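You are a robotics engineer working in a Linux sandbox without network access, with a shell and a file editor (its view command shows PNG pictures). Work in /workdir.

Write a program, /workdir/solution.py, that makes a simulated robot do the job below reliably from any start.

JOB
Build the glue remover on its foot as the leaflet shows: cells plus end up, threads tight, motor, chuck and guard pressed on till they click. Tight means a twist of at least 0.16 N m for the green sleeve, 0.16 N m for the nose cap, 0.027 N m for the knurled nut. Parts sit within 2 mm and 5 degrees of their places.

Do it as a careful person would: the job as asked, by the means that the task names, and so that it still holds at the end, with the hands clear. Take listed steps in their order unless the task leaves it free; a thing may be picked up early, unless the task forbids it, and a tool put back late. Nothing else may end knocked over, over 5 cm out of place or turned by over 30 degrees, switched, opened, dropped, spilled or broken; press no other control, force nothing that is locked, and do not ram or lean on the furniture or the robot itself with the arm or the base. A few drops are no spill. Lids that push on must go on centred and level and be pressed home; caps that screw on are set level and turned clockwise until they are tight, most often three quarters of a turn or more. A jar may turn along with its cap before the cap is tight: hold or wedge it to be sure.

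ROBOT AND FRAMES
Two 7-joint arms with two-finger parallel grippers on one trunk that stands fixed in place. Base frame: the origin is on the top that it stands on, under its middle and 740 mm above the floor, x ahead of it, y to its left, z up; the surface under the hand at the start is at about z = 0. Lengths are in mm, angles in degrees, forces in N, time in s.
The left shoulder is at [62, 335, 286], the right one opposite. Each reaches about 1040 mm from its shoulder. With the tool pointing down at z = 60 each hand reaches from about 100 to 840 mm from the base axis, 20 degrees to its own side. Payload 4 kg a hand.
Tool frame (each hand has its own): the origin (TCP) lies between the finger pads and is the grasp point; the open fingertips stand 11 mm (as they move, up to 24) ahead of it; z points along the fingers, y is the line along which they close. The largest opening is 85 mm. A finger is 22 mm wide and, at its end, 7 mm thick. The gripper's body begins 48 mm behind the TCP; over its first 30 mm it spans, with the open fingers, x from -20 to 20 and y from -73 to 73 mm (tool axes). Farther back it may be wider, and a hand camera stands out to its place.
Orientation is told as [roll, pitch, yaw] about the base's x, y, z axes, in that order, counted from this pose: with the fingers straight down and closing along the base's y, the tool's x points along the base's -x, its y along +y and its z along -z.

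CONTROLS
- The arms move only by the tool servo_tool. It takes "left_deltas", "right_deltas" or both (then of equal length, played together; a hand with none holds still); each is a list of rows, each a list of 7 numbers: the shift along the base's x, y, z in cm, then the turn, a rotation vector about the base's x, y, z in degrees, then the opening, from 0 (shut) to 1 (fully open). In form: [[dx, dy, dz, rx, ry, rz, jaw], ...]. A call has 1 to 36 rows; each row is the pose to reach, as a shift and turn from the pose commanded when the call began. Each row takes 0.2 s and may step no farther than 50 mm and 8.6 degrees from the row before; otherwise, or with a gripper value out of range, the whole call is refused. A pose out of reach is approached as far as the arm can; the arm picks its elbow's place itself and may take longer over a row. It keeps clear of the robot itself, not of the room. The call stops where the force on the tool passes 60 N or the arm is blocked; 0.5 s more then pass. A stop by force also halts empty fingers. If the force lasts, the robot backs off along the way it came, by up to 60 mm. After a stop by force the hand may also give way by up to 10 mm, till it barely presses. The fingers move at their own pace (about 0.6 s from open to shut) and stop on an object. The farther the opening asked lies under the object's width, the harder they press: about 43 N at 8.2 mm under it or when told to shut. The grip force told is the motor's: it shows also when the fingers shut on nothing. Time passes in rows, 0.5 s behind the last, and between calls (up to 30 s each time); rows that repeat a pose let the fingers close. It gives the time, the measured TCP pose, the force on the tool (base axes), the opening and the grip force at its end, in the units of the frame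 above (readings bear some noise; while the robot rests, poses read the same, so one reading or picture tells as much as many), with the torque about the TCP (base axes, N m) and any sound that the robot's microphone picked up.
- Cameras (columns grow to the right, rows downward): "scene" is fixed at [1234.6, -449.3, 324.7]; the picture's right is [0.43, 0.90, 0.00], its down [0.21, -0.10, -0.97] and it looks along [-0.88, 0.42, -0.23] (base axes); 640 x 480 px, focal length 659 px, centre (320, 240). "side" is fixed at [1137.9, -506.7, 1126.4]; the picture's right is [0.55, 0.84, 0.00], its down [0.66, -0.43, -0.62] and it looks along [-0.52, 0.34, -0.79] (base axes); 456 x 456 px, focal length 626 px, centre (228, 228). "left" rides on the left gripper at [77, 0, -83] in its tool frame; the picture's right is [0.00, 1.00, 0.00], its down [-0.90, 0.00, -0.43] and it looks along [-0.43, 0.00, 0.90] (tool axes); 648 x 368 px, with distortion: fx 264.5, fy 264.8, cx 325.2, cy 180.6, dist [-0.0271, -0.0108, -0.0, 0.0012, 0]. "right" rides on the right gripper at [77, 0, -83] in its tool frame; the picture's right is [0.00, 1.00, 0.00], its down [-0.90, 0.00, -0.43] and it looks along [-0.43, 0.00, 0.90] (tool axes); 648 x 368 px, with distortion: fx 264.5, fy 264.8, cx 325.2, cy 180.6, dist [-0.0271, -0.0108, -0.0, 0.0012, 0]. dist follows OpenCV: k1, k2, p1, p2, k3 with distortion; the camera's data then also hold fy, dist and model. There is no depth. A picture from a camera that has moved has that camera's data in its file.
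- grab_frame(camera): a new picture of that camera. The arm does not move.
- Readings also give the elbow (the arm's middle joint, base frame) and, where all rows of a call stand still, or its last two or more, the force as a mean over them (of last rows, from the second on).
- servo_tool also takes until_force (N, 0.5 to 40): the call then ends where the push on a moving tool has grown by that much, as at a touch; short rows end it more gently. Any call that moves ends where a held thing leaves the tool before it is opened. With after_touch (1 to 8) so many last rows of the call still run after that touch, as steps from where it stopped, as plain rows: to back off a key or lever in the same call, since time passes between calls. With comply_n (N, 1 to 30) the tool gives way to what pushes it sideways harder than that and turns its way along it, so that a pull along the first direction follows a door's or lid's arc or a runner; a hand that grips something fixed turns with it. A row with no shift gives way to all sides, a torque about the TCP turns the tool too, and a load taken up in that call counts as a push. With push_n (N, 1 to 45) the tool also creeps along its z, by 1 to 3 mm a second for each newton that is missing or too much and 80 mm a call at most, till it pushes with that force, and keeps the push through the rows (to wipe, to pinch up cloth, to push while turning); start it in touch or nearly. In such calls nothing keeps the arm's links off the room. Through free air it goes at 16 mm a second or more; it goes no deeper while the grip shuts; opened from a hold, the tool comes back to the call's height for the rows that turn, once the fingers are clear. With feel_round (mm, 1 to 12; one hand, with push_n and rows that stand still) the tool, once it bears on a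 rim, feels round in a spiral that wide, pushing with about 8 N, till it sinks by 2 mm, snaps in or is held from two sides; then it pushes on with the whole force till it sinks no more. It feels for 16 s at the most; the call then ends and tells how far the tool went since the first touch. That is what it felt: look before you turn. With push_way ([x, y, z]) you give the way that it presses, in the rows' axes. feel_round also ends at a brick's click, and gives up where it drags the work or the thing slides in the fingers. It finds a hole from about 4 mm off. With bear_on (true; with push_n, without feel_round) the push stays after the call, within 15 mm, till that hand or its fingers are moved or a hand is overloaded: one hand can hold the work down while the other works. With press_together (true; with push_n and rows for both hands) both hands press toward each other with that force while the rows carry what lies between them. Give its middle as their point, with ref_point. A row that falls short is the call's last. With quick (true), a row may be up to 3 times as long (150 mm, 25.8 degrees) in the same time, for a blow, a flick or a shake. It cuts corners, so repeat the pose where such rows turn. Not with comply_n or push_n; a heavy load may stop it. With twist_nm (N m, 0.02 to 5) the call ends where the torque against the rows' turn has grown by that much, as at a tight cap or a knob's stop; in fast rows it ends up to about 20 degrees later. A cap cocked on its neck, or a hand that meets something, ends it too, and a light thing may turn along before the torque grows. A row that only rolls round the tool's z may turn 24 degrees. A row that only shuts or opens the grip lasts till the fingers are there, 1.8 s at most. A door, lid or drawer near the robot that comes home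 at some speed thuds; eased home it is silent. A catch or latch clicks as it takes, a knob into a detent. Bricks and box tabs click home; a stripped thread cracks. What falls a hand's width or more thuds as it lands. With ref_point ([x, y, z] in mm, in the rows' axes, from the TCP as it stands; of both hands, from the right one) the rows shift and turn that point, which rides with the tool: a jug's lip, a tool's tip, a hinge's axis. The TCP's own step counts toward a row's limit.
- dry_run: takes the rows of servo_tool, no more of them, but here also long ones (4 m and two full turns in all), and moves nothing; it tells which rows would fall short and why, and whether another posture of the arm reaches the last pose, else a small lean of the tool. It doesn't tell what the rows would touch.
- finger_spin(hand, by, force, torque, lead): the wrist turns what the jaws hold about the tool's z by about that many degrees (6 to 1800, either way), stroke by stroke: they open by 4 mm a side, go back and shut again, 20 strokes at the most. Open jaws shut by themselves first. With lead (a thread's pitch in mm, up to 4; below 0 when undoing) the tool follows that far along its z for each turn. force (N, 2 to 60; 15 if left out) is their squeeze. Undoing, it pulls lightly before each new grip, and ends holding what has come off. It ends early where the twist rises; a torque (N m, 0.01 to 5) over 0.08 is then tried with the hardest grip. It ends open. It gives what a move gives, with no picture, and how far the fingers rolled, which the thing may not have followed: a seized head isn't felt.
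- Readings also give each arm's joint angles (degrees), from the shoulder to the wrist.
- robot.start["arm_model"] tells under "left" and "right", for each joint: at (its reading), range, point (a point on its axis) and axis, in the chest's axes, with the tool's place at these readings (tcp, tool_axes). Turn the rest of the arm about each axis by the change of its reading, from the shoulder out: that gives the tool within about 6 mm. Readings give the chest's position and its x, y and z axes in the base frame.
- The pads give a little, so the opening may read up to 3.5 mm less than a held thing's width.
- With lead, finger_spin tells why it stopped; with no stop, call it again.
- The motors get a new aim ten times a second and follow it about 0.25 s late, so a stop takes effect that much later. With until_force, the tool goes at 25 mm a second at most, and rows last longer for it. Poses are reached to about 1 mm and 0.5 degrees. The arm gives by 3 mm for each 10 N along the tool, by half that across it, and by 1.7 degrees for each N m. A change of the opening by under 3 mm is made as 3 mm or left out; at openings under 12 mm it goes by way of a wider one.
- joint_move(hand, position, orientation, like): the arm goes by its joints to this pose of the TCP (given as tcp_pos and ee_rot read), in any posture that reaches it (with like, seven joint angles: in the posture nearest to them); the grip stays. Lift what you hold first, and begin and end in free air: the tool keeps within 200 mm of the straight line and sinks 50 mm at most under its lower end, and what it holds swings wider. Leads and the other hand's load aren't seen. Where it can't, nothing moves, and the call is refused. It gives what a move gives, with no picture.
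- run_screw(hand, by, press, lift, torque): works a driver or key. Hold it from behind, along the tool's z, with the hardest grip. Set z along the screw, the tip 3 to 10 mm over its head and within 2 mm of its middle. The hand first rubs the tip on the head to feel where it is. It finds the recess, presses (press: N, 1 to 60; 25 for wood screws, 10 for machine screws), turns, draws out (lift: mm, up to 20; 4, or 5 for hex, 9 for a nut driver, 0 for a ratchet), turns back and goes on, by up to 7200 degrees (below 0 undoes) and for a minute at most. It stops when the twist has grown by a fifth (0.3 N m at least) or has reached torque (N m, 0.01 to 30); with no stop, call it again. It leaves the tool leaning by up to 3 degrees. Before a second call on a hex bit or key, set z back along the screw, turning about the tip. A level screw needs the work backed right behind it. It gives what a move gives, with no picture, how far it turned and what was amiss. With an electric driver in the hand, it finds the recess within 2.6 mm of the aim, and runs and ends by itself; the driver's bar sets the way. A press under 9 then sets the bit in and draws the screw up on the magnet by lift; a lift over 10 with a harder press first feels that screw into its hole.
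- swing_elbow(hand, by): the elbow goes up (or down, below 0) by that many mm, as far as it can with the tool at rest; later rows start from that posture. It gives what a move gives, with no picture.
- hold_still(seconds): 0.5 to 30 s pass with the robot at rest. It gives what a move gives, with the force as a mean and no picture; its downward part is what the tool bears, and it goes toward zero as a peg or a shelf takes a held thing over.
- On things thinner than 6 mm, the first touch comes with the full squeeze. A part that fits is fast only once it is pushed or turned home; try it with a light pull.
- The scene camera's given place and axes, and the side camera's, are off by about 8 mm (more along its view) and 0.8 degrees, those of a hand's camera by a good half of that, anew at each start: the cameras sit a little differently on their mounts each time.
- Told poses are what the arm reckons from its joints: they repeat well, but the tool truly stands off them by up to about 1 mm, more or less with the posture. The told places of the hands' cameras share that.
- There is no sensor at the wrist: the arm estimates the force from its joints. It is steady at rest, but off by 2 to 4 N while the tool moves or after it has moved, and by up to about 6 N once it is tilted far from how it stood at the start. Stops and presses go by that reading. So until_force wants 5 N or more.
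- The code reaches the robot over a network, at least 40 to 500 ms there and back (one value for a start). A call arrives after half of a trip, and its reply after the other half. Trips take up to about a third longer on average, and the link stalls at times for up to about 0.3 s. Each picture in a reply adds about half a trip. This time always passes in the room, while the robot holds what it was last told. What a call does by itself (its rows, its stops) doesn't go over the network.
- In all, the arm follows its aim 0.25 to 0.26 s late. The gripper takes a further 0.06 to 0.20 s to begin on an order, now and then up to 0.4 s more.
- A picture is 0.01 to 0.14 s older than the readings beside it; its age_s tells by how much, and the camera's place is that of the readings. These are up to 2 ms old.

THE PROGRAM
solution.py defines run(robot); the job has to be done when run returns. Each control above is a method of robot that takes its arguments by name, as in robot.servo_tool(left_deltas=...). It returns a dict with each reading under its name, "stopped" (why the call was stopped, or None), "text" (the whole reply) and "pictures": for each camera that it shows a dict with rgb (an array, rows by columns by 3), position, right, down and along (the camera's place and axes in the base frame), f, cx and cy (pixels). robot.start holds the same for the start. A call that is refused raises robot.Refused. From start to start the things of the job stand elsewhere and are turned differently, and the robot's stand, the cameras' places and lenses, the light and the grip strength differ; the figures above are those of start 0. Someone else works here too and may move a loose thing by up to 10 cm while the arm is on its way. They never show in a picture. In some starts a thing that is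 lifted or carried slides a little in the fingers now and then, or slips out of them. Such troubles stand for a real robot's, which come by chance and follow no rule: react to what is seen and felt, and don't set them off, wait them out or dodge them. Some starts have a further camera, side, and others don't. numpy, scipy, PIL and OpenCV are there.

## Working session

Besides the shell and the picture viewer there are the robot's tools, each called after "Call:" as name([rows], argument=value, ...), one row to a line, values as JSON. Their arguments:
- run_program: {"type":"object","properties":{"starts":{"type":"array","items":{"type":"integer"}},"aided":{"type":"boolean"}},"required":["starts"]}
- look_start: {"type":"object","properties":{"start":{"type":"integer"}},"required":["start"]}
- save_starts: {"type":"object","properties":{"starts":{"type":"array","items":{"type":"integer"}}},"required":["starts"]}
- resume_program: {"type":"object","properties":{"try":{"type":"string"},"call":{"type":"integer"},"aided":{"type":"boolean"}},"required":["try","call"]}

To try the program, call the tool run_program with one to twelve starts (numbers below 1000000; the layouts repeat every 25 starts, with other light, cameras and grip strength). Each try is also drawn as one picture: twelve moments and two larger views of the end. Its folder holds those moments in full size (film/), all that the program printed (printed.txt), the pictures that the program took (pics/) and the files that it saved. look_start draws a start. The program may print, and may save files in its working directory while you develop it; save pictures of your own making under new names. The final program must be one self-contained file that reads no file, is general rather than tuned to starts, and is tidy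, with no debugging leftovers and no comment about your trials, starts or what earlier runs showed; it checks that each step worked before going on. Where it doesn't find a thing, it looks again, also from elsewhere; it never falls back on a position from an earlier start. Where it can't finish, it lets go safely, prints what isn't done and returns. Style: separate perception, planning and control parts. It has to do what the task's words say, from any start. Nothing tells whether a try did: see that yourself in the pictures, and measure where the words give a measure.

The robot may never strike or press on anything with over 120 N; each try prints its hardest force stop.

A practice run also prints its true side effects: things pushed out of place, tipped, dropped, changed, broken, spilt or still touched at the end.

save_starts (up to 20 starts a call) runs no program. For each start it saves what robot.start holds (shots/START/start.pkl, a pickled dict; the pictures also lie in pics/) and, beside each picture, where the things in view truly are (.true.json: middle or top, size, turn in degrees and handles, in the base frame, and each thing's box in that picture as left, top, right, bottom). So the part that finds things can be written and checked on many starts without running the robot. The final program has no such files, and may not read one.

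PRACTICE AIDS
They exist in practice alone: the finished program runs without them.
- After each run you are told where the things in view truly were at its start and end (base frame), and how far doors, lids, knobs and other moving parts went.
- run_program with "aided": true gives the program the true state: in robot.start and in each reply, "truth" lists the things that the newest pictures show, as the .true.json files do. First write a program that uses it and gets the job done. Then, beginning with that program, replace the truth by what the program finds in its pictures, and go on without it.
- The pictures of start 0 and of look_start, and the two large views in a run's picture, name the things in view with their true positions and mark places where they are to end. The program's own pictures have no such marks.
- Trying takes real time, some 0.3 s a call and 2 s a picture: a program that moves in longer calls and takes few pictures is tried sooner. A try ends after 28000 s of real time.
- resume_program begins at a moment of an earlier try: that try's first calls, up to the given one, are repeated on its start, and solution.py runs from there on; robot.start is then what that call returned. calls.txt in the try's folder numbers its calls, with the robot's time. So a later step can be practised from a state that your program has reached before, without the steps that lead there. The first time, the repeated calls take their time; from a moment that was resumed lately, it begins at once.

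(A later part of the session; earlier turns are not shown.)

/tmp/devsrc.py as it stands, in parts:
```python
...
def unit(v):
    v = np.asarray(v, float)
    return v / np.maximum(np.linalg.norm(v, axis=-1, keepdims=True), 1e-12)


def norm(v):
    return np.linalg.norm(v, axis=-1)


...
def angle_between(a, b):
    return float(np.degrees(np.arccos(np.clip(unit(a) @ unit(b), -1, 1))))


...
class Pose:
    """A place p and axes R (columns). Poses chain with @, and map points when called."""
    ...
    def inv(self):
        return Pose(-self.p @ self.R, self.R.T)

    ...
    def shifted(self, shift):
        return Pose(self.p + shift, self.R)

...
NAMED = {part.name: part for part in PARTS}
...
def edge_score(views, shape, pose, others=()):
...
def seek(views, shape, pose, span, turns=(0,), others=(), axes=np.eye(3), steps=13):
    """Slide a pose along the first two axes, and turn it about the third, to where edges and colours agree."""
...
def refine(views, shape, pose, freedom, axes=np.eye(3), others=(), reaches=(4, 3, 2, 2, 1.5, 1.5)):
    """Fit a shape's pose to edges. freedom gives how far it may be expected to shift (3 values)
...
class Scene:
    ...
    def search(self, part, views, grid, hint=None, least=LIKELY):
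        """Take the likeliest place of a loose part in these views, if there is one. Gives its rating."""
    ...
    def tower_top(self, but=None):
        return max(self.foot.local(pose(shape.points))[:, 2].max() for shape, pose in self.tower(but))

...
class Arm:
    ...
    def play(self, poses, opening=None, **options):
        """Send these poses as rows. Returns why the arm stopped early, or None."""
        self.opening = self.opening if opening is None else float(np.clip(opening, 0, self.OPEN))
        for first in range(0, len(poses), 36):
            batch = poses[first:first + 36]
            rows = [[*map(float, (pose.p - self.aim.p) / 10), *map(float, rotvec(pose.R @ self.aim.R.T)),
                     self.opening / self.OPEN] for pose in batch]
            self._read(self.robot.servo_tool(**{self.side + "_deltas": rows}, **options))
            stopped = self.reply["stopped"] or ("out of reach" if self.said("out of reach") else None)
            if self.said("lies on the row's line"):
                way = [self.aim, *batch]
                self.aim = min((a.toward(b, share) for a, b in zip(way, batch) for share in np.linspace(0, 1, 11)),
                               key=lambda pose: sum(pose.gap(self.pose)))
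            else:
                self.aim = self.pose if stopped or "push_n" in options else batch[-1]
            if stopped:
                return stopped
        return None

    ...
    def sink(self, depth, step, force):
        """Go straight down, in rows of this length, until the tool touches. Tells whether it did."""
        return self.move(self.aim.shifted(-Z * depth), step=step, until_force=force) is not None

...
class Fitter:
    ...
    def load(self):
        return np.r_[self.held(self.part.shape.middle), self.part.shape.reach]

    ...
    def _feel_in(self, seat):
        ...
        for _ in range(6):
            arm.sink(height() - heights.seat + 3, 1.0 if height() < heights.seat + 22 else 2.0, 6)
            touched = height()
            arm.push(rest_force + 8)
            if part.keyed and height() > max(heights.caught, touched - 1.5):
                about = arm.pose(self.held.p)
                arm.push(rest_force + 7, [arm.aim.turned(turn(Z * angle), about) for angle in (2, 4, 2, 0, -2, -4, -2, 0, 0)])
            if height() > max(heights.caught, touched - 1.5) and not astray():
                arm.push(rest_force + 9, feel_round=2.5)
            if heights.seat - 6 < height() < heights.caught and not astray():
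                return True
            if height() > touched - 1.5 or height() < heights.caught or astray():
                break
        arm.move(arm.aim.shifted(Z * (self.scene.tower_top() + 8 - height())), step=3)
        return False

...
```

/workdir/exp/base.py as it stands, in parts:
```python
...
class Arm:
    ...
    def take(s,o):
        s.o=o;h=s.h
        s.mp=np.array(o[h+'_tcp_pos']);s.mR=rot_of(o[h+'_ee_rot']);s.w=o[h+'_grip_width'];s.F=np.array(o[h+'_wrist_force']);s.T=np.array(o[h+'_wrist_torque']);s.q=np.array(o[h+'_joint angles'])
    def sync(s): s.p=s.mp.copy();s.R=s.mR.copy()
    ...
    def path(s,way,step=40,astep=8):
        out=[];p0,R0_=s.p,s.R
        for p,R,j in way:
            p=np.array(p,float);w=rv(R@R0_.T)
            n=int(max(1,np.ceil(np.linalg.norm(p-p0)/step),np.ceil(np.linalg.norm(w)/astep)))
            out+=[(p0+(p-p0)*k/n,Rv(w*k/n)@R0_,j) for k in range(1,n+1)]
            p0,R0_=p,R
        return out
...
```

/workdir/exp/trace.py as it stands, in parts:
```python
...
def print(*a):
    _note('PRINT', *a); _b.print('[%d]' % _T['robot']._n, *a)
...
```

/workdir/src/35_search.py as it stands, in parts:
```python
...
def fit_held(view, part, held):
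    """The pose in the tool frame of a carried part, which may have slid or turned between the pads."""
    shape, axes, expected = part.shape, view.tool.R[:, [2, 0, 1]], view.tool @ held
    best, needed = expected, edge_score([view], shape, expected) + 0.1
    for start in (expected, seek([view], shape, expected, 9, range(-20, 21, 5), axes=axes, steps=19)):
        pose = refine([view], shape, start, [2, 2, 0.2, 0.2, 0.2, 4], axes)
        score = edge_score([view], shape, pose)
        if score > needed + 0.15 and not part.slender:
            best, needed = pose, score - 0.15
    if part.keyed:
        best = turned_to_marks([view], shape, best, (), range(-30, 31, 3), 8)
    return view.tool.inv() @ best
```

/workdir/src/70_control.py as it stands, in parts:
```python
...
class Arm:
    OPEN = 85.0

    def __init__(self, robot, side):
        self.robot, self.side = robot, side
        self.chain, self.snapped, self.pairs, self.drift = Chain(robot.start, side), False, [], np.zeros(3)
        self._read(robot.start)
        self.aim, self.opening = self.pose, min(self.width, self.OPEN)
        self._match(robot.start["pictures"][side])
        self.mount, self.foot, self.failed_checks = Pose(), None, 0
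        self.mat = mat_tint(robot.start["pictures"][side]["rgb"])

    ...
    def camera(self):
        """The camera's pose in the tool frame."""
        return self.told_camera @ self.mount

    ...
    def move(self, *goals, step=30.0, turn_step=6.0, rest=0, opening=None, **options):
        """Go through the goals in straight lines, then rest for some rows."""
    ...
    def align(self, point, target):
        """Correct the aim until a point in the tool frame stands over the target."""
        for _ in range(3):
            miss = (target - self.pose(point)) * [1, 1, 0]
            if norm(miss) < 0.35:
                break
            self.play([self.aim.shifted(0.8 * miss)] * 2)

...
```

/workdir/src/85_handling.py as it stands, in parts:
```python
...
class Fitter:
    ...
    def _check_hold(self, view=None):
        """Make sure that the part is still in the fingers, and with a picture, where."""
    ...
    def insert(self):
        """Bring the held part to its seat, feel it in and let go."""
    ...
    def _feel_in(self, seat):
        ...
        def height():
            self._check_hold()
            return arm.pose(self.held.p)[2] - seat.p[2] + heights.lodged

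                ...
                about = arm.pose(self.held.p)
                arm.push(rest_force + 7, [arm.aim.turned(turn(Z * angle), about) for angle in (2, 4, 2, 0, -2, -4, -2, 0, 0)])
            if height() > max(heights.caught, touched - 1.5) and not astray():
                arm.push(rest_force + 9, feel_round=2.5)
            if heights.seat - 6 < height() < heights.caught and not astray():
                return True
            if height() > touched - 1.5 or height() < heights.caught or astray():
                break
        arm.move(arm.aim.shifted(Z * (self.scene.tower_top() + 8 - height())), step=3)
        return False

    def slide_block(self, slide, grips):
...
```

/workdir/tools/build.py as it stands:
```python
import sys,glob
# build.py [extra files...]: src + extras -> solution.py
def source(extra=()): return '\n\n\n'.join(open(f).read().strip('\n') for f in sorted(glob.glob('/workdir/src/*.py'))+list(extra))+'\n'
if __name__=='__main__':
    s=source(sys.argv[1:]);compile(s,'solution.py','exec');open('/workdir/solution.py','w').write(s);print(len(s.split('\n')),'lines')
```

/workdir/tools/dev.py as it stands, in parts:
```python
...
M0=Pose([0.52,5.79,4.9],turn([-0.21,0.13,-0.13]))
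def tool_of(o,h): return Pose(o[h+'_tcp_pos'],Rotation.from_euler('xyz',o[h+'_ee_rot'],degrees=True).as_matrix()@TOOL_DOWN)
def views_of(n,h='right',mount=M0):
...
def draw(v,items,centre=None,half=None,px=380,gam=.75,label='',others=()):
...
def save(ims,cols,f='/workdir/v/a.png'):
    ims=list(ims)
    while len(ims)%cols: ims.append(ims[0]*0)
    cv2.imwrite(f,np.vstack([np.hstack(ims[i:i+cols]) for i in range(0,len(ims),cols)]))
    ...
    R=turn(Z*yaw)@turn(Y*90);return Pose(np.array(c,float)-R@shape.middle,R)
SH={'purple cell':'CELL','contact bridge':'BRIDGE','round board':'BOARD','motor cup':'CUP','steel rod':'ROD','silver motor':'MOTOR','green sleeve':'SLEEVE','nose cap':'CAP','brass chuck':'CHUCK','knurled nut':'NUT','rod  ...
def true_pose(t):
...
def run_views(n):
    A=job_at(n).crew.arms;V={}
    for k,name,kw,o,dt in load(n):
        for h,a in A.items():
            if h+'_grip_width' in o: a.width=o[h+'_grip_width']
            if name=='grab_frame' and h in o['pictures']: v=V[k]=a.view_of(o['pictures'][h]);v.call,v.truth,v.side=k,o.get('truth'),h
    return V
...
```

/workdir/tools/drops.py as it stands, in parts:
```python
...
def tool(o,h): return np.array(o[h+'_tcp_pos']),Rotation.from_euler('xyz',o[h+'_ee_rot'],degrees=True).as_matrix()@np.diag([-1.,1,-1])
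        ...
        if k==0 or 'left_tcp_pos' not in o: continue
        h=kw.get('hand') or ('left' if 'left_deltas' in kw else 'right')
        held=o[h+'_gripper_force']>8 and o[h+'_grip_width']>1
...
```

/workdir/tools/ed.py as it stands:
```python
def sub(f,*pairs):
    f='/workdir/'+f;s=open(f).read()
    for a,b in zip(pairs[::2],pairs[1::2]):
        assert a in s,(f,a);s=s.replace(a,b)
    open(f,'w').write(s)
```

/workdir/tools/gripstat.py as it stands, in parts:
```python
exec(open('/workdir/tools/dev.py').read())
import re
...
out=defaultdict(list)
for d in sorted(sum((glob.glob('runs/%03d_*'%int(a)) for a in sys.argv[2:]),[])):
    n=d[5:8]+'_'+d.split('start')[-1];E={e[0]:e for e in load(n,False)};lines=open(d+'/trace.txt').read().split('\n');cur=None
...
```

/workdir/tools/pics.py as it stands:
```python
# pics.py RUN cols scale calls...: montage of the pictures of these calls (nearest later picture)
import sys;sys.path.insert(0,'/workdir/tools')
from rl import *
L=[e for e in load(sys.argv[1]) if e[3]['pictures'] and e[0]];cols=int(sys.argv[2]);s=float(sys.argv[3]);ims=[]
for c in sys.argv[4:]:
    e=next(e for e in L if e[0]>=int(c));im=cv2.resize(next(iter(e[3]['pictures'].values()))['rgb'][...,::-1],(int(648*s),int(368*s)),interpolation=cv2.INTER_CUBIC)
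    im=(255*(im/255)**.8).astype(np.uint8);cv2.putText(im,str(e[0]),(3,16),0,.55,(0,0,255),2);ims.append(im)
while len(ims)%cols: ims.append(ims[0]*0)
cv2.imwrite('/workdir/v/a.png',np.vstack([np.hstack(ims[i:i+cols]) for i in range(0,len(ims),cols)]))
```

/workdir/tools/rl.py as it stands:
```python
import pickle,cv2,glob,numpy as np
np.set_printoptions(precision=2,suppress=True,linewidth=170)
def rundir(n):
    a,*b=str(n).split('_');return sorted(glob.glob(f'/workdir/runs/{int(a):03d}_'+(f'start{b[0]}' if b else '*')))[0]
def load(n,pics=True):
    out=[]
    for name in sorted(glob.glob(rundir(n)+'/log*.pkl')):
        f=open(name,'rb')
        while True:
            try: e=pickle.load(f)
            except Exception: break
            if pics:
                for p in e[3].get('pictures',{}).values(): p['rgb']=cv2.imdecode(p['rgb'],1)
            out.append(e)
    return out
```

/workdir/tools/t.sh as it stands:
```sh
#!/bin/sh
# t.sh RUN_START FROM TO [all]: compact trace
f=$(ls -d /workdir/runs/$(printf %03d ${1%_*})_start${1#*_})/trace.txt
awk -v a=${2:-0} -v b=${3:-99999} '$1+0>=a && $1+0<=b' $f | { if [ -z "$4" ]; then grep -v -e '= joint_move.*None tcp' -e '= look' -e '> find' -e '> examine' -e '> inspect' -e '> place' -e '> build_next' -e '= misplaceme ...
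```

```bash
cd /workdir && cat > /tmp/t.py <<'EOF'
exec(open('/workdir/tools/dev.py').read())
import re
from collections import Counter
C=Counter();R=[]
for d in sorted(sum((glob.glob('runs/%03d_*'%a) for a in (50,53,54,55,56,57,58,59)),[])):
    n=d[5:8]+'_'+d.split('start')[-1];L=load(n,False)
    for i,(k,name,kw,o,dt) in enumerate(L):
        if name!='servo_tool': continue
        h='left' if 'left_deltas' in kw else 'right'
        if o['stopped']: C[('uf' if 'until_force' in kw else 'feel' if 'feel_round' in kw else 'other'),re.sub(r'[\d.]+|left|right','',o['stopped'])[:260]]+=1
        if 'push_n' in kw and not o['stopped'] and i+1<len(L) and L[i+1][1]=='servo_tool' and h+'_deltas' in L[i+1][2] and 'push_n' not in L[i+1][2]:
            k2,_,kw2,o2,_=L[i+1];row=np.array(kw2[h+'_deltas'][-1]);
            if row[2]>.5 and not o2['stopped']:
                R.append((n,k,'feel_round' in kw,np.array(o2[h+'_tcp_pos'])-o[h+'_tcp_pos']-row[:3]*10,o[h+'_wrist_force']))
for c in C.most_common(): print(c)
for r in R: print(*r)
EOF
python3 /tmp/t.py
```

```text
(('uf', "stopped in row  ( hand): the force on the tool changed by as much as was asked; the commanded pose now lies on the row's line, as far along as the tool got"), 982)
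(('feel', 'stopped in row  ( hand): it sank and bears again, or is held from two sides; the commanded pose is now the measured one'), 71)
(('other', 'stopped in row  ( hand): the held thing  the tool; the commanded pose is now the measured one'), 13)
(('other', 'stopped in row  ( hand): the torque grew by the amount asked; the commanded pose is now the measured one'), 7)
(('uf', 'stopped in row  ( hand): the held thing  the tool; the commanded pose is now the measured one'), 1)
050_100 256 True [-1.7   2.1  -2.74] [3.9, -6.0, 4.0]
050_102 585 True [-0.9 -0.7 -4.7] [-2.5, -2.1, 9.2]
050_104 700 True [-2.6   0.   -4.23] [5.1, 0.7, 8.6]
050_104 710 True [-2.2   0.1  -4.44] [3.9, -0.5, 7.8]
050_106 617 True [ 3.2  -3.5  -3.64] [-6.8, 1.1, 5.1]
050_107 317 True [-0.2  -1.9  -3.46] [-0.9, 2.6, 6.1]
050_107 328 True [-2.3  -2.3  -4.19] [1.6, 2.9, 5.4]
050_107 762 True [ 0.7  -0.3   0.18] [-0.2, 0.3, -4.4]
050_108 241 True [-0.9   1.8  -2.24] [-0.1, -5.6, 5.8]
050_110 136 True [ 2.6  -1.3  -3.24] [-5.0, 0.2, 8.0]
050_110 150 True [ 1.5  -4.8  -3.76] [-2.2, 4.6, 6.9]
050_110 161 True [-0.6  -5.7  -5.63] [-1.0, 6.7, 7.0]
050_110 172 True [-1.1  -2.3  -5.62] [-1.1, 0.7, 9.4]
050_110 380 True [-0.1  1.6 -5. ] [-1.8, -3.7, 9.6]
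050_110 391 True [-2.3   2.7  -5.85] [0.4, -5.1, 11.4]
050_110 402 True [ 1.3  -2.3  -3.88] [-4.2, 1.6, 7.6]
050_110 411 True [-3.8  -0.6  -5.87] [2.5, 0.3, 8.2]
053_114 597 True [ 1.7  -3.1  -3.48] [-3.8, 1.9, 10.5]
053_114 607 True [ 2.7 -3.8 -3.3] [-5.7, 3.3, 10.2]
053_123 496 True [-2.5  -1.   -5.96] [2.1, 0.3, 9.9]
054_34 770 True [-3.3  -0.6  -6.12] [4.2, 0.9, 10.0]
054_34 862 True [ 1.    1.4  -5.47] [-1.5, -3.1, 8.9]
054_35 589 True [-1.8 -1.8 -5.5] [0.0, 1.1, 7.5]
054_35 599 True [-0.7 -3.1 -5. ] [-1.6, 2.0, 9.3]
054_35 608 True [-0.8  -0.8  -5.05] [-1.9, -1.2, 8.4]
054_35 618 True [-0.8 -2.6 -5.4] [-2.5, 1.9, 8.1]
054_36 164 True [ 3.2  -1.9  -2.64] [-5.4, 0.4, 6.8]
054_36 379 True [ 1.   -0.6  -2.44] [-0.9, -0.7, 2.3]
054_36 393 True [-0.2  -0.9  -2.58] [0.6, -0.8, 5.4]
054_36 404 True [ 0.1  -1.8  -1.84] [1.7, 0.6, 2.0]
054_36 413 True [ 0.7  -1.5  -1.91] [0.1, 0.5, 2.4]
054_36 709 True [-1.5  -0.4  -3.97] [2.5, -1.1, 6.2]
054_36 718 False [-0.9  -1.   -4.77] [-1.3, -2.3, 8.9]
054_36 846 True [-0.8  0.1 -3.4] [-0.5, -1.4, 6.9]
054_36 883 True [-1.1  -0.2  -4.43] [1.2, -1.9, 6.8]
054_36 892 True [-1.4  -0.2  -3.41] [0.6, -2.9, 6.2]
054_36 902 True [-1.5   0.6  -4.31] [1.2, -2.9, 7.2]
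054_36 911 True [-0.6  -0.3  -3.15] [1.3, -1.8, 6.8]
054_41 583 True [-2.4  -0.8  -6.18] [2.5, 1.4, 7.3]
054_41 593 True [-2.6  -0.4  -5.68] [2.8, 0.4, 6.9]
054_41 633 True [-0.6  -0.6  -5.44] [-0.6, 0.3, 7.4]
055_130 403 True [-1.2  -3.4  -4.47] [3.6, 4.6, 7.1]
055_131 446 True [ 1.6  -1.9  -3.08] [-1.6, 3.9, 4.9]
055_133 627 True [-0.6  -1.5  -4.94] [-0.7, 0.7, 7.8]
055_133 637 True [-0.4  -1.4  -4.46] [-1.0, 3.0, 7.5]
055_133 647 True [-0.4  -1.1  -4.67] [-1.0, 1.4, 7.4]
055_133 657 True [-0.8  -0.8  -4.82] [-0.2, 1.6, 7.9]
056_135 559 True [-0.5  -1.1  -5.03] [-1.1, 0.8, 6.9]
056_135 569 True [-1.3  -0.8  -5.05] [-0.3, 1.1, 7.9]
056_135 579 True [-0.1  -1.1  -5.35] [-3.3, 1.0, 6.3]
057_135 580 True [-0.5  -1.4  -4.79] [-1.9, 2.2, 8.1]
057_135 589 True [-1.2  -1.5  -5.26] [-1.6, 2.5, 7.7]
057_135 599 True [-0.6  -0.6  -4.48] [-1.5, 2.0, 7.4]
057_135 608 True [-1.1  -0.8  -4.73] [-1.5, 1.7, 7.3]
057_135 647 True [-0.7  -1.1  -4.49] [-1.4, 1.0, 6.7]
057_135 655 True [-0.3  -0.9  -5.02] [-1.2, 2.0, 7.1]
057_135 663 True [-0.9  -0.9  -5.06] [-2.7, 0.6, 7.7]
057_135 671 True [-0.3  -1.2  -5.13] [-2.3, 2.4, 7.0]
057_135 714 True [-1.3  -0.5  -4.26] [-1.3, 1.5, 6.0]
057_135 723 True [-0.6  -1.   -5.37] [-2.1, 1.3, 7.1]
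057_135 733 True [-0.8  -0.6  -4.69] [-0.5, 1.0, 8.3]
057_135 742 True [-0.7  -0.5  -5.28] [-2.4, 2.5, 6.5]
057_135 786 True [-0.1  -1.8  -5.18] [-2.5, 2.4, 10.1]
057_135 794 True [-1.1  -1.   -5.32] [-0.7, 1.0, 8.7]
057_135 804 True [-1.   -1.4  -4.88] [-1.8, 1.8, 8.4]
057_135 812 True [-1.3   0.   -4.54] [-1.6, 1.6, 7.6]
058_135 520 True [-1.6  -0.2  -6.05] [0.7, 2.4, 8.3]
058_135 572 True [-1.6  -0.1  -4.69] [-2.1, 1.8, 7.5]
058_135 588 True [-1.3   0.2  -4.71] [-1.5, 1.6, 7.3]
059_136 361 True [ 6.  -1.  -3.2] [-6.9, -2.3, 8.5]
```

```bash
cd /workdir && sed -n 60,100p tools/dev.py; cat > /tmp/t.py <<'EOF'
exec(open('/workdir/tools/dev.py').read())
V=run_views('59_136')
V=V if isinstance(V,dict) else {v.call:v for v in V}
v=V[339];P=NAMED['green sleeve']
def H(p,ax): 
    ax=unit(ax);return Pose(p,np.array([np.cross(Y,ax),Y,ax]).T)
h0=H([-32.5,-0.3,35.4],[0.829,0,-0.56]);h1=H([-37,-0.3,30.8],[0.788,0,-0.615]);h2=H([-38.6,-0.1,33.1],[0.787,0,-0.617])
ims=[]
for k in (339,353):
    v=V[k]
    for s in range(-2,12,1):
        h=h1@Pose(-Z*s);q=refine([v],P.shape,v.tool@h,[2,2,.2,.2,.2,4],v.tool.R[:,[2,0,1]])
        r=v.tool.inv()@q
        print(k,s,'%.3f'%edge_score([v],P.shape,v.tool@h),'->',r,r.axis,'%.3f'%edge_score([v],P.shape,q),'depth %.1f'%((v.tool.p-q.p)[2]))
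        if k==339 and s in(0,3,6): ims.append(draw(v,[(P.shape,q)],q(Z*60),30,430))
save(ims,3)
EOF
python3 /tmp/t.py
```

```text
    z=0 if z<2 else PLATE_TOP if 12<z<15 else z
    return p.shape,p.resting(SIDE if side else UP if t['tilt']<90 else DOWN,[*t['centre'][:2],z],t['yaw']-90*(t['name']=='rod guard' and side))
def remount(n):
    import pickle,json,os
    f=rundir(n)+'/meta.pkl';tags,m,leaf=pickle.load(open(f,'rb'));V=[v for v in all_views(n) if v.call not in dict(tags)]
    for h in m:
        if not m[h][2]: continue
        F=Pose(*m[h][2]);S=[]
        for v in V:
            if v.side==h: v.camera=v.told@Pose(*m[h][:2]);r,q=settle([v],FOOT,F,[4,4,4,1,1,1]);S+=[(v,*e) for e in screw_pixels(v,q)]
        a,b,e=solve_mount(S,F);print(n,h,len(S),a,rotvec(a.R),b,round(e,2));m[h]=(a.p,a.R,(b.p,b.R))
    pickle.dump((tags,m,leaf),open(f,'wb'))
def scene_of(F,Lf):
    S=Scene.__new__(Scene);S.foot,S.leaflet,S.block,S.loose,S.built,S.ruled_out,S.last_seen=F,Lf,None,{},{},[],{};S.posts=[(POST,Pose(p)) for p in([0,0,0],[60,330,0],[60,-330,0])];return S
exec(open('/workdir/exp/trace.py').read().split('def _pack')[1].join(['def _pack','']).split('_build_next =')[0])
def states(n):
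    import pickle
    f=open(rundir(n)+'/states.pkl','rb');S=[]
    while True:
        try:S.append(pickle.load(f))
        except EOFError:return S
def job_at(n,call=1e9):
    """the saved job state at the last part start before this call"""
    return _restore(None,[s for s in states(n) if s[0]<=call][-1][2])
def run_views(n):
    A=job_at(n).crew.arms;V={}
    for k,name,kw,o,dt in load(n):
        for h,a in A.items():
            if h+'_grip_width' in o: a.width=o[h+'_grip_width']
            if name=='grab_frame' and h in o['pictures']: v=V[k]=a.view_of(o['pictures'][h]);v.call,v.truth,v.side=k,o.get('truth'),h
    return V
def truth(v,name): return [t for t in v.truth or [] if name in t['name']]
339 -2 0.276 -> (-37.0, -0.3, 30.8) [ 0.79 -0.   -0.61] 0.415 depth 47.9
339 -1 0.351 -> (-37.2, -0.3, 31.0) [ 0.79 -0.   -0.61] 0.438 depth 48.2
339 0 0.415 -> (-37.5, -0.3, 31.2) [ 0.79 -0.   -0.61] 0.444 depth 48.5
339 1 0.439 -> (-39.3, -0.1, 32.1) [ 0.79 -0.   -0.61] 0.481 depth 50.5
339 2 0.440 -> (-39.6, -0.1, 32.3) [ 0.79 -0.   -0.61] 0.487 depth 50.9
339 3 0.480 -> (-40.7, -0.2, 32.7) [ 0.8 -0.  -0.6] 0.509 depth 52.1
339 4 0.474 -> (-40.9, -0.2, 32.9) [ 0.8 -0.  -0.6] 0.508 depth 52.3
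339 5 0.418 -> (-41.0, -0.2, 33.1) [ 0.8 -0.  -0.6] 0.513 depth 52.5
339 6 0.382 -> (-41.8, -0.3, 33.7) [ 0.8  0.  -0.6] 0.592 depth 53.5
339 7 0.378 -> (-41.9, -0.3, 33.9) [ 0.8  0.  -0.6] 0.593 depth 53.7
339 8 0.371 -> (-42.1, -0.3, 34.0) [ 0.8  0.  -0.6] 0.595 depth 53.9
339 9 0.346 -> (-42.2, -0.3, 34.2) [ 0.8  0.  -0.6] 0.602 depth 54.1
339 10 0.340 -> (-42.7, -0.3, 34.6) [ 0.8  0.  -0.6] 0.585 depth 54.8
339 11 0.335 -> (-43.2, -0.4, 35.3) [ 0.8  0.  -0.6] 0.540 depth 55.6
353 -2 0.270 -> (-35.1, -0.1, 30.9) [ 0.78 -0.   -0.63] 0.263 depth 46.7
353 -1 0.291 -> (-38.5, -0.1, 33.0) [ 0.79 -0.   -0.62] 0.651 depth 50.6
353 0 0.354 -> (-38.6, -0.1, 33.1) [ 0.79 -0.   -0.62] 0.668 depth 50.8
353 1 0.452 -> (-38.7, -0.1, 33.2) [ 0.79 -0.   -0.62] 0.679 depth 51.0
353 2 0.501 -> (-38.9, -0.1, 33.4) [ 0.79 -0.   -0.62] 0.685 depth 51.2
353 3 0.457 -> (-40.7, -0.2, 34.6) [ 0.79  0.   -0.62] 0.590 depth 53.3
353 4 0.468 -> (-40.8, -0.2, 34.8) [ 0.79 -0.   -0.62] 0.584 depth 53.5
353 5 0.453 -> (-40.9, -0.2, 34.9) [ 0.79  0.   -0.62] 0.601 depth 53.7
353 6 0.413 -> (-41.1, -0.3, 35.0) [ 0.79 -0.   -0.62] 0.592 depth 53.9
353 7 0.407 -> (-41.2, -0.3, 35.2) [ 0.79 -0.   -0.62] 0.596 depth 54.1
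353 8 0.418 -> (-41.8, -0.2, 35.7) [ 0.79  0.01 -0.61] 0.664 depth 54.9
353 9 0.396 -> (-42.1, -0.5, 36.3) [ 0.79 -0.   -0.62] 0.696 depth 55.5
353 10 0.382 -> (-42.2, -0.5, 36.4) [ 0.79 -0.   -0.62] 0.698 depth 55.7
353 11 0.374 -> (-42.4, -0.5, 36.5) [ 0.79 -0.   -0.62] 0.696 depth 55.9
```

View /workdir/v/a.png

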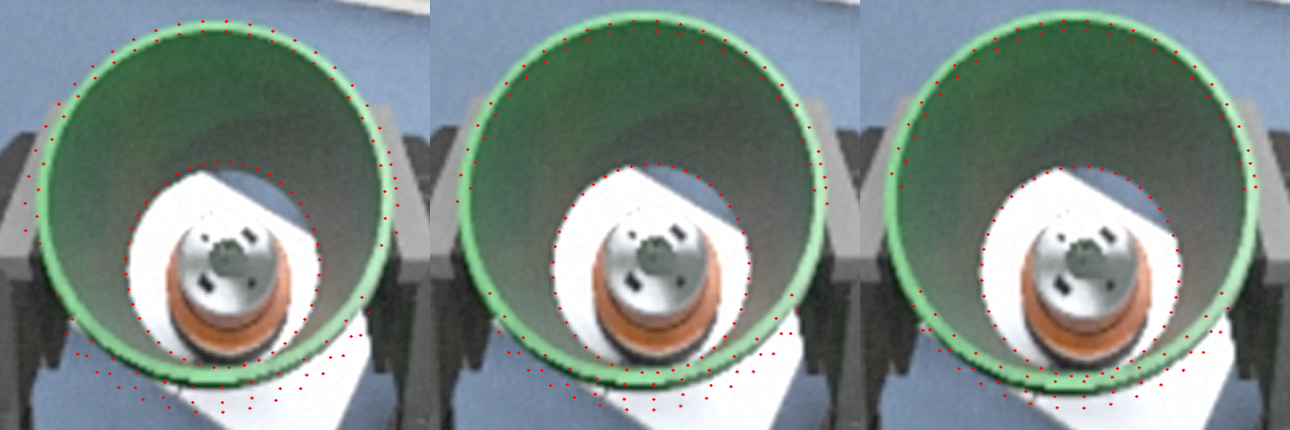

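```bash
cd /workdir && cat > /tmp/e.py <<'EOF'
import sys; sys.path.insert(0,'/workdir/tools')
from ed import sub
sub('src/35_search.py',
'''    best, needed = expected, edge_score([view], shape, expected) + 0.1
    for start in (expected, seek([view], shape, expected, 9, range(-20, 21, 5), axes=axes, steps=19)):
        pose = refine([view], shape, start, [2, 2, 0.2, 0.2, 0.2, 4], axes)
        score = edge_score([view], shape, pose)
        if score > needed + 0.15 and not part.slender:
            best, needed = pose, score - 0.15
''','''    best, needed = expected, edge_score([view], shape, expected) + 0.25

    def fit(start):
        pose = refine([view], shape, start, [2, 2, 0.2, 0.2, 0.2, 4], axes)
        return edge_score([view], shape, pose), pose

    if not part.slender:
        found = fit(seek([view], shape, expected, 9, range(-20, 21, 5), axes=axes, steps=19))
        sight = unit(found[1](shape.middle) - view.camera.p)
        fits = [fit(expected), found] + [fit(found[1].shifted(sight * depth)) for depth in (-6, -3, 3, 6)]
        best = max([(needed, expected)] + fits, key=lambda option: option[0])[1]
''')
sub('src/70_control.py','''    OPEN = 85.0
''','''    OPEN = 85.0
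    GIVE = 0.55  # mm for each N on the tool
''')
sub('src/85_handling.py',
'''        arm.move(arm.aim.shifted(Z * (self.scene.tower_top() + 8 - height())), step=3)
        return False
''','''        self._draw_out(self.scene.tower_top() + 8 - height())
        return False

    def _draw_out(self, lift):
        """Lift the held part straight up, though the arm may be pressing it to one side."""
        arm = self.arm
        place = arm.pose(self.held.p)
        arm.move(arm.aim.shifted(Arm.GIVE * arm.force * [1, 1, 0] + Z * 7), step=2, rest=1)
        arm.align(self.held.p, place)
        self._check_hold()
        arm.move(arm.aim.shifted(Z * (lift - 7)), step=3)
''')
EOF
python3 /tmp/e.py; cat > tools/heldtest.py <<'EOF'
exec(open('/workdir/tools/dev.py').read())
import re
def H(p,ax,yaw):
    ax=unit(ax);x=np.array([np.cos(np.radians(yaw)),np.sin(np.radians(yaw)),0.])
    x=x-Z*(x@ax)/ax[2] if abs(ax[2])>.05 else np.cross(Y,ax)
    x=unit(x);return Pose(p,np.array([x,np.cross(ax,x),ax]).T)
N=0
for d in sorted(sum((glob.glob('runs/%03d_*'%int(a)) for a in sys.argv[1:]),[])):
    n=d[5:8]+'_'+d.split('start')[-1];V=run_views(n)
    for l in open(d+'/trace.txt'):
        if m:=re.search(r'fit_held\(([a-z ]+), \(([^)]*)\)/ax(\[[^]]*\])/y(\S+)\) -> \(([^)]*)\)/ax(\[[^]]*\])/y(\S+)',l):
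            k=int(l.split()[0]);P=NAMED[m[1]];h=H(eval(m[2]),eval(m[3]),float(m[4]));old=H(eval(m[5]),eval(m[6]),float(m[7]));v=V[k]
            new=fit_held(v,P,h);N+=1
            if norm(new.p-old.p)>.5 or norm(old.p-h.p)>.5:
                print(n,k,P.name,'exp',h,'old',old.p-h.p,'%.1f'%angle_between(old.axis,h.axis),'new',new.p-h.p,'%.1f'%angle_between(new.axis,h.axis),'scores',np.array([edge_score([v],P.shape,v.tool@x) for x in (h,old,new)]),flush=True)
print(N)
EOF
export OMP_NUM_THREADS=1; (python3 tools/heldtest.py 59 50 > /tmp/h1.txt 2>&1 &) ; (python3 tools/heldtest.py 55 53 > /tmp/h2.txt 2>&1 &) ; tools/t.sh 59_140 55 110 | cut -c1-260 | grep -v "play(" | head -60
```

```text
 55 171 < move_aside -> True [6.2s]
 63 186 = search(knurled nut,[2],(573.4,80.2,0.3)/up/y-179.8,0.33) -> 0.42 (573.5,74.9,7.4)/ax[-0.143,0.99,-0.0]/y-77.7 [1.8s]
 63 186 = identify(knurled nut,[2],(573.5,74.9,7.4)/ax[-0.143,0.99,-0.0]/y-77.7) -> (0.44,(567.9,80.1,7.3)/ax[0.991,-0.137,-0.0]/y176.5,0.05) [3.8s]
 66 197 = search(knurled nut,[3],(567.9,80.1,7.3)/ax[0.991,-0.137,-0.0]/y176.5,0.33) -> 0.40 (567.8,79.9,7.3)/ax[0.997,-0.082,-0.0]/y167.9 [2.4s]
 66 197 = identify(knurled nut,[3],(567.8,79.9,7.3)/ax[0.997,-0.082,-0.0]/y167.9) -> (0.40,(567.8,80.2,7.3)/ax[0.991,-0.135,-0.0]/y-160.5,0.02) [5.6s]
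 70 220 = search(knurled nut,[4],(567.8,80.2,7.3)/ax[0.991,-0.135,-0.0]/y-160.5,0.33) -> 0.36 (567.4,79.4,7.3)/ax[1.0,0.017,0.0]/y-4.7 [2.6s]
 70 220 = identify(knurled nut,[4],(567.4,79.4,7.3)/ax[1.0,0.017,0.0]/y-4.7) -> (0.40,(567.8,80.0,7.3)/ax[0.995,-0.099,-0.0]/y145.2,0.02) [5.4s]
 70 220 < examine -> True (567.8,80.0,7.3)/ax[0.995,-0.099,-0.0]/y145.2 [24.1s]
 70 220 > move_aside(knurled nut)
 70 220 > take(knurled nut,Carry(4.70 left w11.9 open[25.9,25.9] grasp(-18.2,7.0,5.9)/ax[1.0,-0.0,0.0]/y-90.0 goal(284.9,-33.5,7.3)/ax[0.866,-0.5,0.0]/y60.0 above[25,47,0,77,0,56,70] over[57,33,0,107,0,39,63]))
 77 245 PRINT Setback: the fingers shut to 14.4 mm on the knurled nut
 77 245 > recover()
 78 246 > clear_round_foot()
 85 262 = search(knurled nut,[2],(567.8,80.0,7.3)/ax[0.995,-0.099,-0.0]/y145.2,0.33) -> 0.43 (573.7,75.1,7.4)/ax[0.047,0.999,-0.0]/y-90.6 
 85 262 = identify(knurled nut,[2],(573.7,75.1,7.4)/ax[0.047,0.999,-0.0]/y-90.6) -> (0.43,(574.3,75.0,7.4)/ax[0.04,0.999,-0.0]/y-89.0,0.10) [3.3s]
 85 262 < examine -> True (574.3,75.0,7.4)/ax[0.04,0.999,-0.0]/y-89.0 [7.7s]
 85 262 > move_aside(knurled nut)
 85 262 > take(knurled nut,Carry(2.45 left w14.1 open[28.1,28.1] grasp(-21.5,-0.0,15.0)/ax[1.0,0.0,-0.0]/y0.0 goal(287.1,-41.6,7.3)/ax[0.5,0.866,0.0]/y-30.0 above[25,47,0,77,0,56,-113] over[57,33,0,107,0,40,-11
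 93 290 PRINT Setback: the fingers shut to 0.0 mm on the knurled nut
 93 290 > recover()
 94 291 > clear_round_foot()
 101 302 = search(knurled nut,[2],(574.3,75.0,7.4)/ax[0.04,0.999,-0.0]/y-89.0,0.33) -> 0.33 None 
 101 302 = identify(knurled nut,[2],(574.3,75.0,7.4)/ax[0.04,0.999,-0.0]/y-89.0) -> (0.24,(576.3,79.6,21.3)/ax[-0.005,-0.742,0.67]/y-84.0,0.06) [2.9s]
 104 312 = search(knurled nut,[3],(576.3,79.6,21.3)/ax[-0.005,-0.742,0.67]/y-84.0,0.33) -> 0.24 None [2.2s]
 104 312 = identify(knurled nut,[3],(576.3,79.6,21.3)/ax[-0.005,-0.742,0.67]/y-84.0) -> (0.14,(574.5,83.7,25.8)/ax[-0.006,-0.742,0.671]/y-84.0,0.04) [4.9s]
 104 312 = rule_out(knurled nut,(576.3,79.6,21.3)/ax[-0.005,-0.742,0.67]/y-84.0) 
 104 312 = search(knurled nut,[1]) -> 0.38 (589.1,78.4,0.3)/up/y-179.8 
 107 328 = search(knurled nut,[2],(589.1,78.4,0.3)/up/y-179.8,0.33) -> 0.34 (586.3,78.8,7.4)/ax[0.984,-0.178,0.0]/y-15.5 
 107 328 = identify(knurled nut,[2],(586.3,78.8,7.4)/ax[0.984,-0.178,0.0]/y-15.5) -> (0.40,(589.8,73.1,5.2)/ax[0.095,0.983,0.155]/y68.5,0.06) [3.3s]
```

```bash
cd /workdir && tools/t.sh 59_140 600 1150 | cut -c1-200 | grep -v "play(" | grep -v "= search" | head -70; python3 tools/pics.py 59_140 2 1.0 66 75 91 616 1085 1095
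```

```text
 605 1538 = measure(steel rod,[2],[124.0,126.5,129.0,131.5,134.0]) -> (0.46,(599.4,34.8,123.5)/ax[0.028,-0.037,0.999]/y-179.7) 
 605 1538 < inspect -> True (0.4,0.0,123.2)/ax[-0.028,0.037,0.999]/y0.0 
 605 1538 < sits -> True 
 605 1538 ===== knurled nut
 612 1552 = identify(knurled nut,[2],(591.0,71.3,7.3)/ax[-0.017,1.0,0.0]/y85.0) -> (0.32,(589.6,73.4,7.3)/ax[0.105,0.994,-0.0]/y-94.1,0.04) [3.4s]
 616 1568 = identify(knurled nut,[3],(590.4,73.3,7.3)/ax[0.026,1.0,-0.0]/y-93.2) -> (0.31,(589.5,73.2,7.3)/ax[0.124,0.992,-0.0]/y-94.5,0.05) [5.4s]
 620 1586 = identify(knurled nut,[4],(590.5,73.2,7.3)/ax[0.026,1.0,-0.0]/y-90.9) -> (0.31,(589.2,73.2,7.3)/ax[0.157,0.988,-0.0]/y-97.6,0.05) [5.4s]
 620 1586 < examine -> True (589.2,73.2,7.3)/ax[0.157,0.988,-0.0]/y-97.6 [23.5s]
 620 1586 = plan_toward_seat(knurled nut,[2],0.60,True) False [21.6s]
 620 1586 > make_room(knurled nut)
 620 1586 PRINT Setback: there is no way to take hold of the knurled nut
 620 1586 > recover()
 620 1586 ===== knurled nut
 620 1586 > review()
 620 1586 > verify(steel rod)
 620 1586 > sits(steel rod,124,3.00)
 626 1634 = measure(steel rod,[2],[124.0,126.5,129.0,131.5,134.0]) -> (0.52,(600.5,34.1,123.4)/ax[0.017,-0.007,1.0]/y-179.8) 
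 626 1634 < inspect -> True (-0.7,0.7,123.1)/ax[-0.017,0.007,1.0]/y0.0 
 626 1634 < sits -> True 
 626 1634 < verify -> True 
 632 1644 = identify(knurled nut,[2],(590.3,73.9,7.3)/ax[0.028,1.0,-0.0]/y-91.8) -> (0.34,(590.3,73.9,7.3)/ax[0.028,1.0,-0.0]/y-92.3,0.08) [3.6s]
 632 1644 < examine -> True (590.3,73.9,7.3)/ax[0.028,1.0,-0.0]/y-92.3 [5.5s]
 632 1644 = plan_toward_seat(knurled nut,[2],2.10,True) False [21.9s]
 632 1644 > make_room(knurled nut)
 632 1644 PRINT Setback: there is no way to take hold of the knurled nut
 632 1644 > recover()
 632 1644 ===== knurled nut
 632 1644 > review()
 632 1644 > verify(steel rod)
 632 1644 > sits(steel rod,124,3.00)
 639 1691 = measure(steel rod,[2],[124.0,126.5,129.0,131.5,134.0]) -> (0.55,(600.1,34.9,123.6)/ax[0.031,-0.03,0.999]/y-179.7) 
 639 1691 < inspect -> True (-0.3,-0.1,123.2)/ax[-0.031,0.031,0.999]/y0.0 
 639 1691 < sits -> True 
 639 1691 < verify -> True 
 647 1715 = identify(knurled nut,[2],(590.3,73.9,7.3)/ax[0.028,1.0,-0.0]/y-92.3) -> (0.29,(592.6,77.2,12.0)/ax[-0.348,-0.127,-0.929]/y-0.1,0.01) [3.6s]
 651 1729 = identify(knurled nut,[3],(592.6,77.2,12.0)/ax[-0.348,-0.127,-0.929]/y-0.1) -> (0.29,(591.7,71.7,7.3)/ax[-0.199,0.98,0.0]/y93.6,0.02) [5.3s]
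 656 1748 = identify(knurled nut,[4],(591.7,71.7,7.3)/ax[-0.199,0.98,0.0]/y93.6) -> (0.29,(588.4,72.5,7.4)/ax[0.334,0.943,-0.0]/y-121.1,0.03) [6.3s]
 656 1748 < examine -> True (588.4,72.5,7.4)/ax[0.334,0.943,-0.0]/y-121.1 [23.6s]
 656 1748 = plan_toward_seat(knurled nut,[2],3.60,True) False [22.6s]
 656 1748 > make_room(knurled nut)
 656 1748 = rule_out(knurled nut,(588.4,72.5,7.4)/ax[0.334,0.943,-0.0]/y-121.1) 
 656 1748 PRINT Setback: there is no way to take hold of the knurled nut
 656 1748 > recover()
 656 1748 ===== knurled nut
 656 1748 > review()
 656 1748 > verify(knurled nut)
 656 1748 > sits(knurled nut,132,3.20)
 663 1796 = measure(knurled nut,[2],[130.0,132.5,135.0]) -> (0.03,(600.7,34.5,132.5)/ax[0.003,0.009,1.0]/y-179.8) 
 666 1803 = measure(knurled nut,[3]) -> (0.08,(601.2,33.6,159.1)/ax[0.009,-0.007,1.0]/y-179.8) [3.6s]
 669 1815 = measure(knurled nut,[4]) -> (0.05,(600.2,34.3,132.9)/ax[-0.006,0.019,1.0]/y-179.8) [2.5s]
 669 1815 < inspect -> False [10.5s]
 669 1815 < sits -> False [10.5s]
 669 1815 > take_off(knurled nut)
 669 1815 < examine -> False None 
 680 1850 = identify(knurled nut,[2],(580.7,69.4,13.6)/up/y-0.0) -> (0.10,(567.4,64.7,13.6)/up/y-84.4,-0.19) [4.1s]
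 680 1850 = rule_out(knurled nut,(580.7,69.4,13.6)/up/y-0.0) 
 680 1850 < examine -> False None [9.0s]
 687 1875 = identify(knurled nut,[2],(638.7,3.0,13.6)/up/y0.0) -> (0.30,(648.3,-2.2,10.3)/ax[-0.053,0.986,0.158]/y94.6,0.02) [5.5s]
 691 1895 = identify(knurled nut,[3],(648.3,-2.2,10.3)/ax[-0.053,0.986,0.158]/y94.6) -> (0.22,(647.9,1.3,7.8)/ax[-0.063,0.776,0.628]/y96.2,0.02) [6.4s]
 694 1909 = identify(knurled nut,[4],(647.9,1.3,7.8)/ax[-0.063,0.776,0.628]/y96.2) -> (0.13,(648.6,12.5,13.6)/up/y0.0,0.03) [2.4s]
 694 1909 = rule_out(knurled nut,(647.9,1.3,7.8)/ax[-0.063,0.776,0.628]/y96.2) 
 694 1909 < examine -> False None [24.2s]
 704 1936 = identify(knurled nut,[2],(489.8,43.2,0.3)/up/y-179.8) -> (0.01,(482.2,50.5,7.3)/ax[0.01,-1.0,-0.0]/y89.6,0.01) [4.3s]
 704 1936 = rule_out(knurled nut,(489.8,43.2,0.3)/up/y-179.8) 
 704 1936 < examine -> False None [9.1s]
 711 1959 = identify(knurled nut,[2],(645.0,24.9,13.6)/up/y0.0) -> (0.30,(661.4,25.7,32.9)/ax[-0.938,-0.001,0.347]/y171.0,0.12) [3.4s]
 714 1976 = identify(knurled nut,[3],(661.4,25.7,32.9)/ax[-0.938,-0.001,0.347]/y171.0) -> (0.32,(654.6,28.5,7.4)/ax[-0.986,0.168,0.0]/y175.4,0.24) [5.0s]
 718 1990 = identify(knurled nut,[4],(654.6,28.5,7.4)/ax[-0.986,0.168,0.0]/y175.4) -> (0.13,(655.5,25.7,20.6)/ax[-0.997,-0.074,0.0]/y-179.5,0.08) 
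 718 1990 = rule_out(knurled nut,(654.6,28.5,7.4)/ax[-0.986,0.168,0.0]/y175.4) 
 718 1990 < examine -> False None [19.6s]
```

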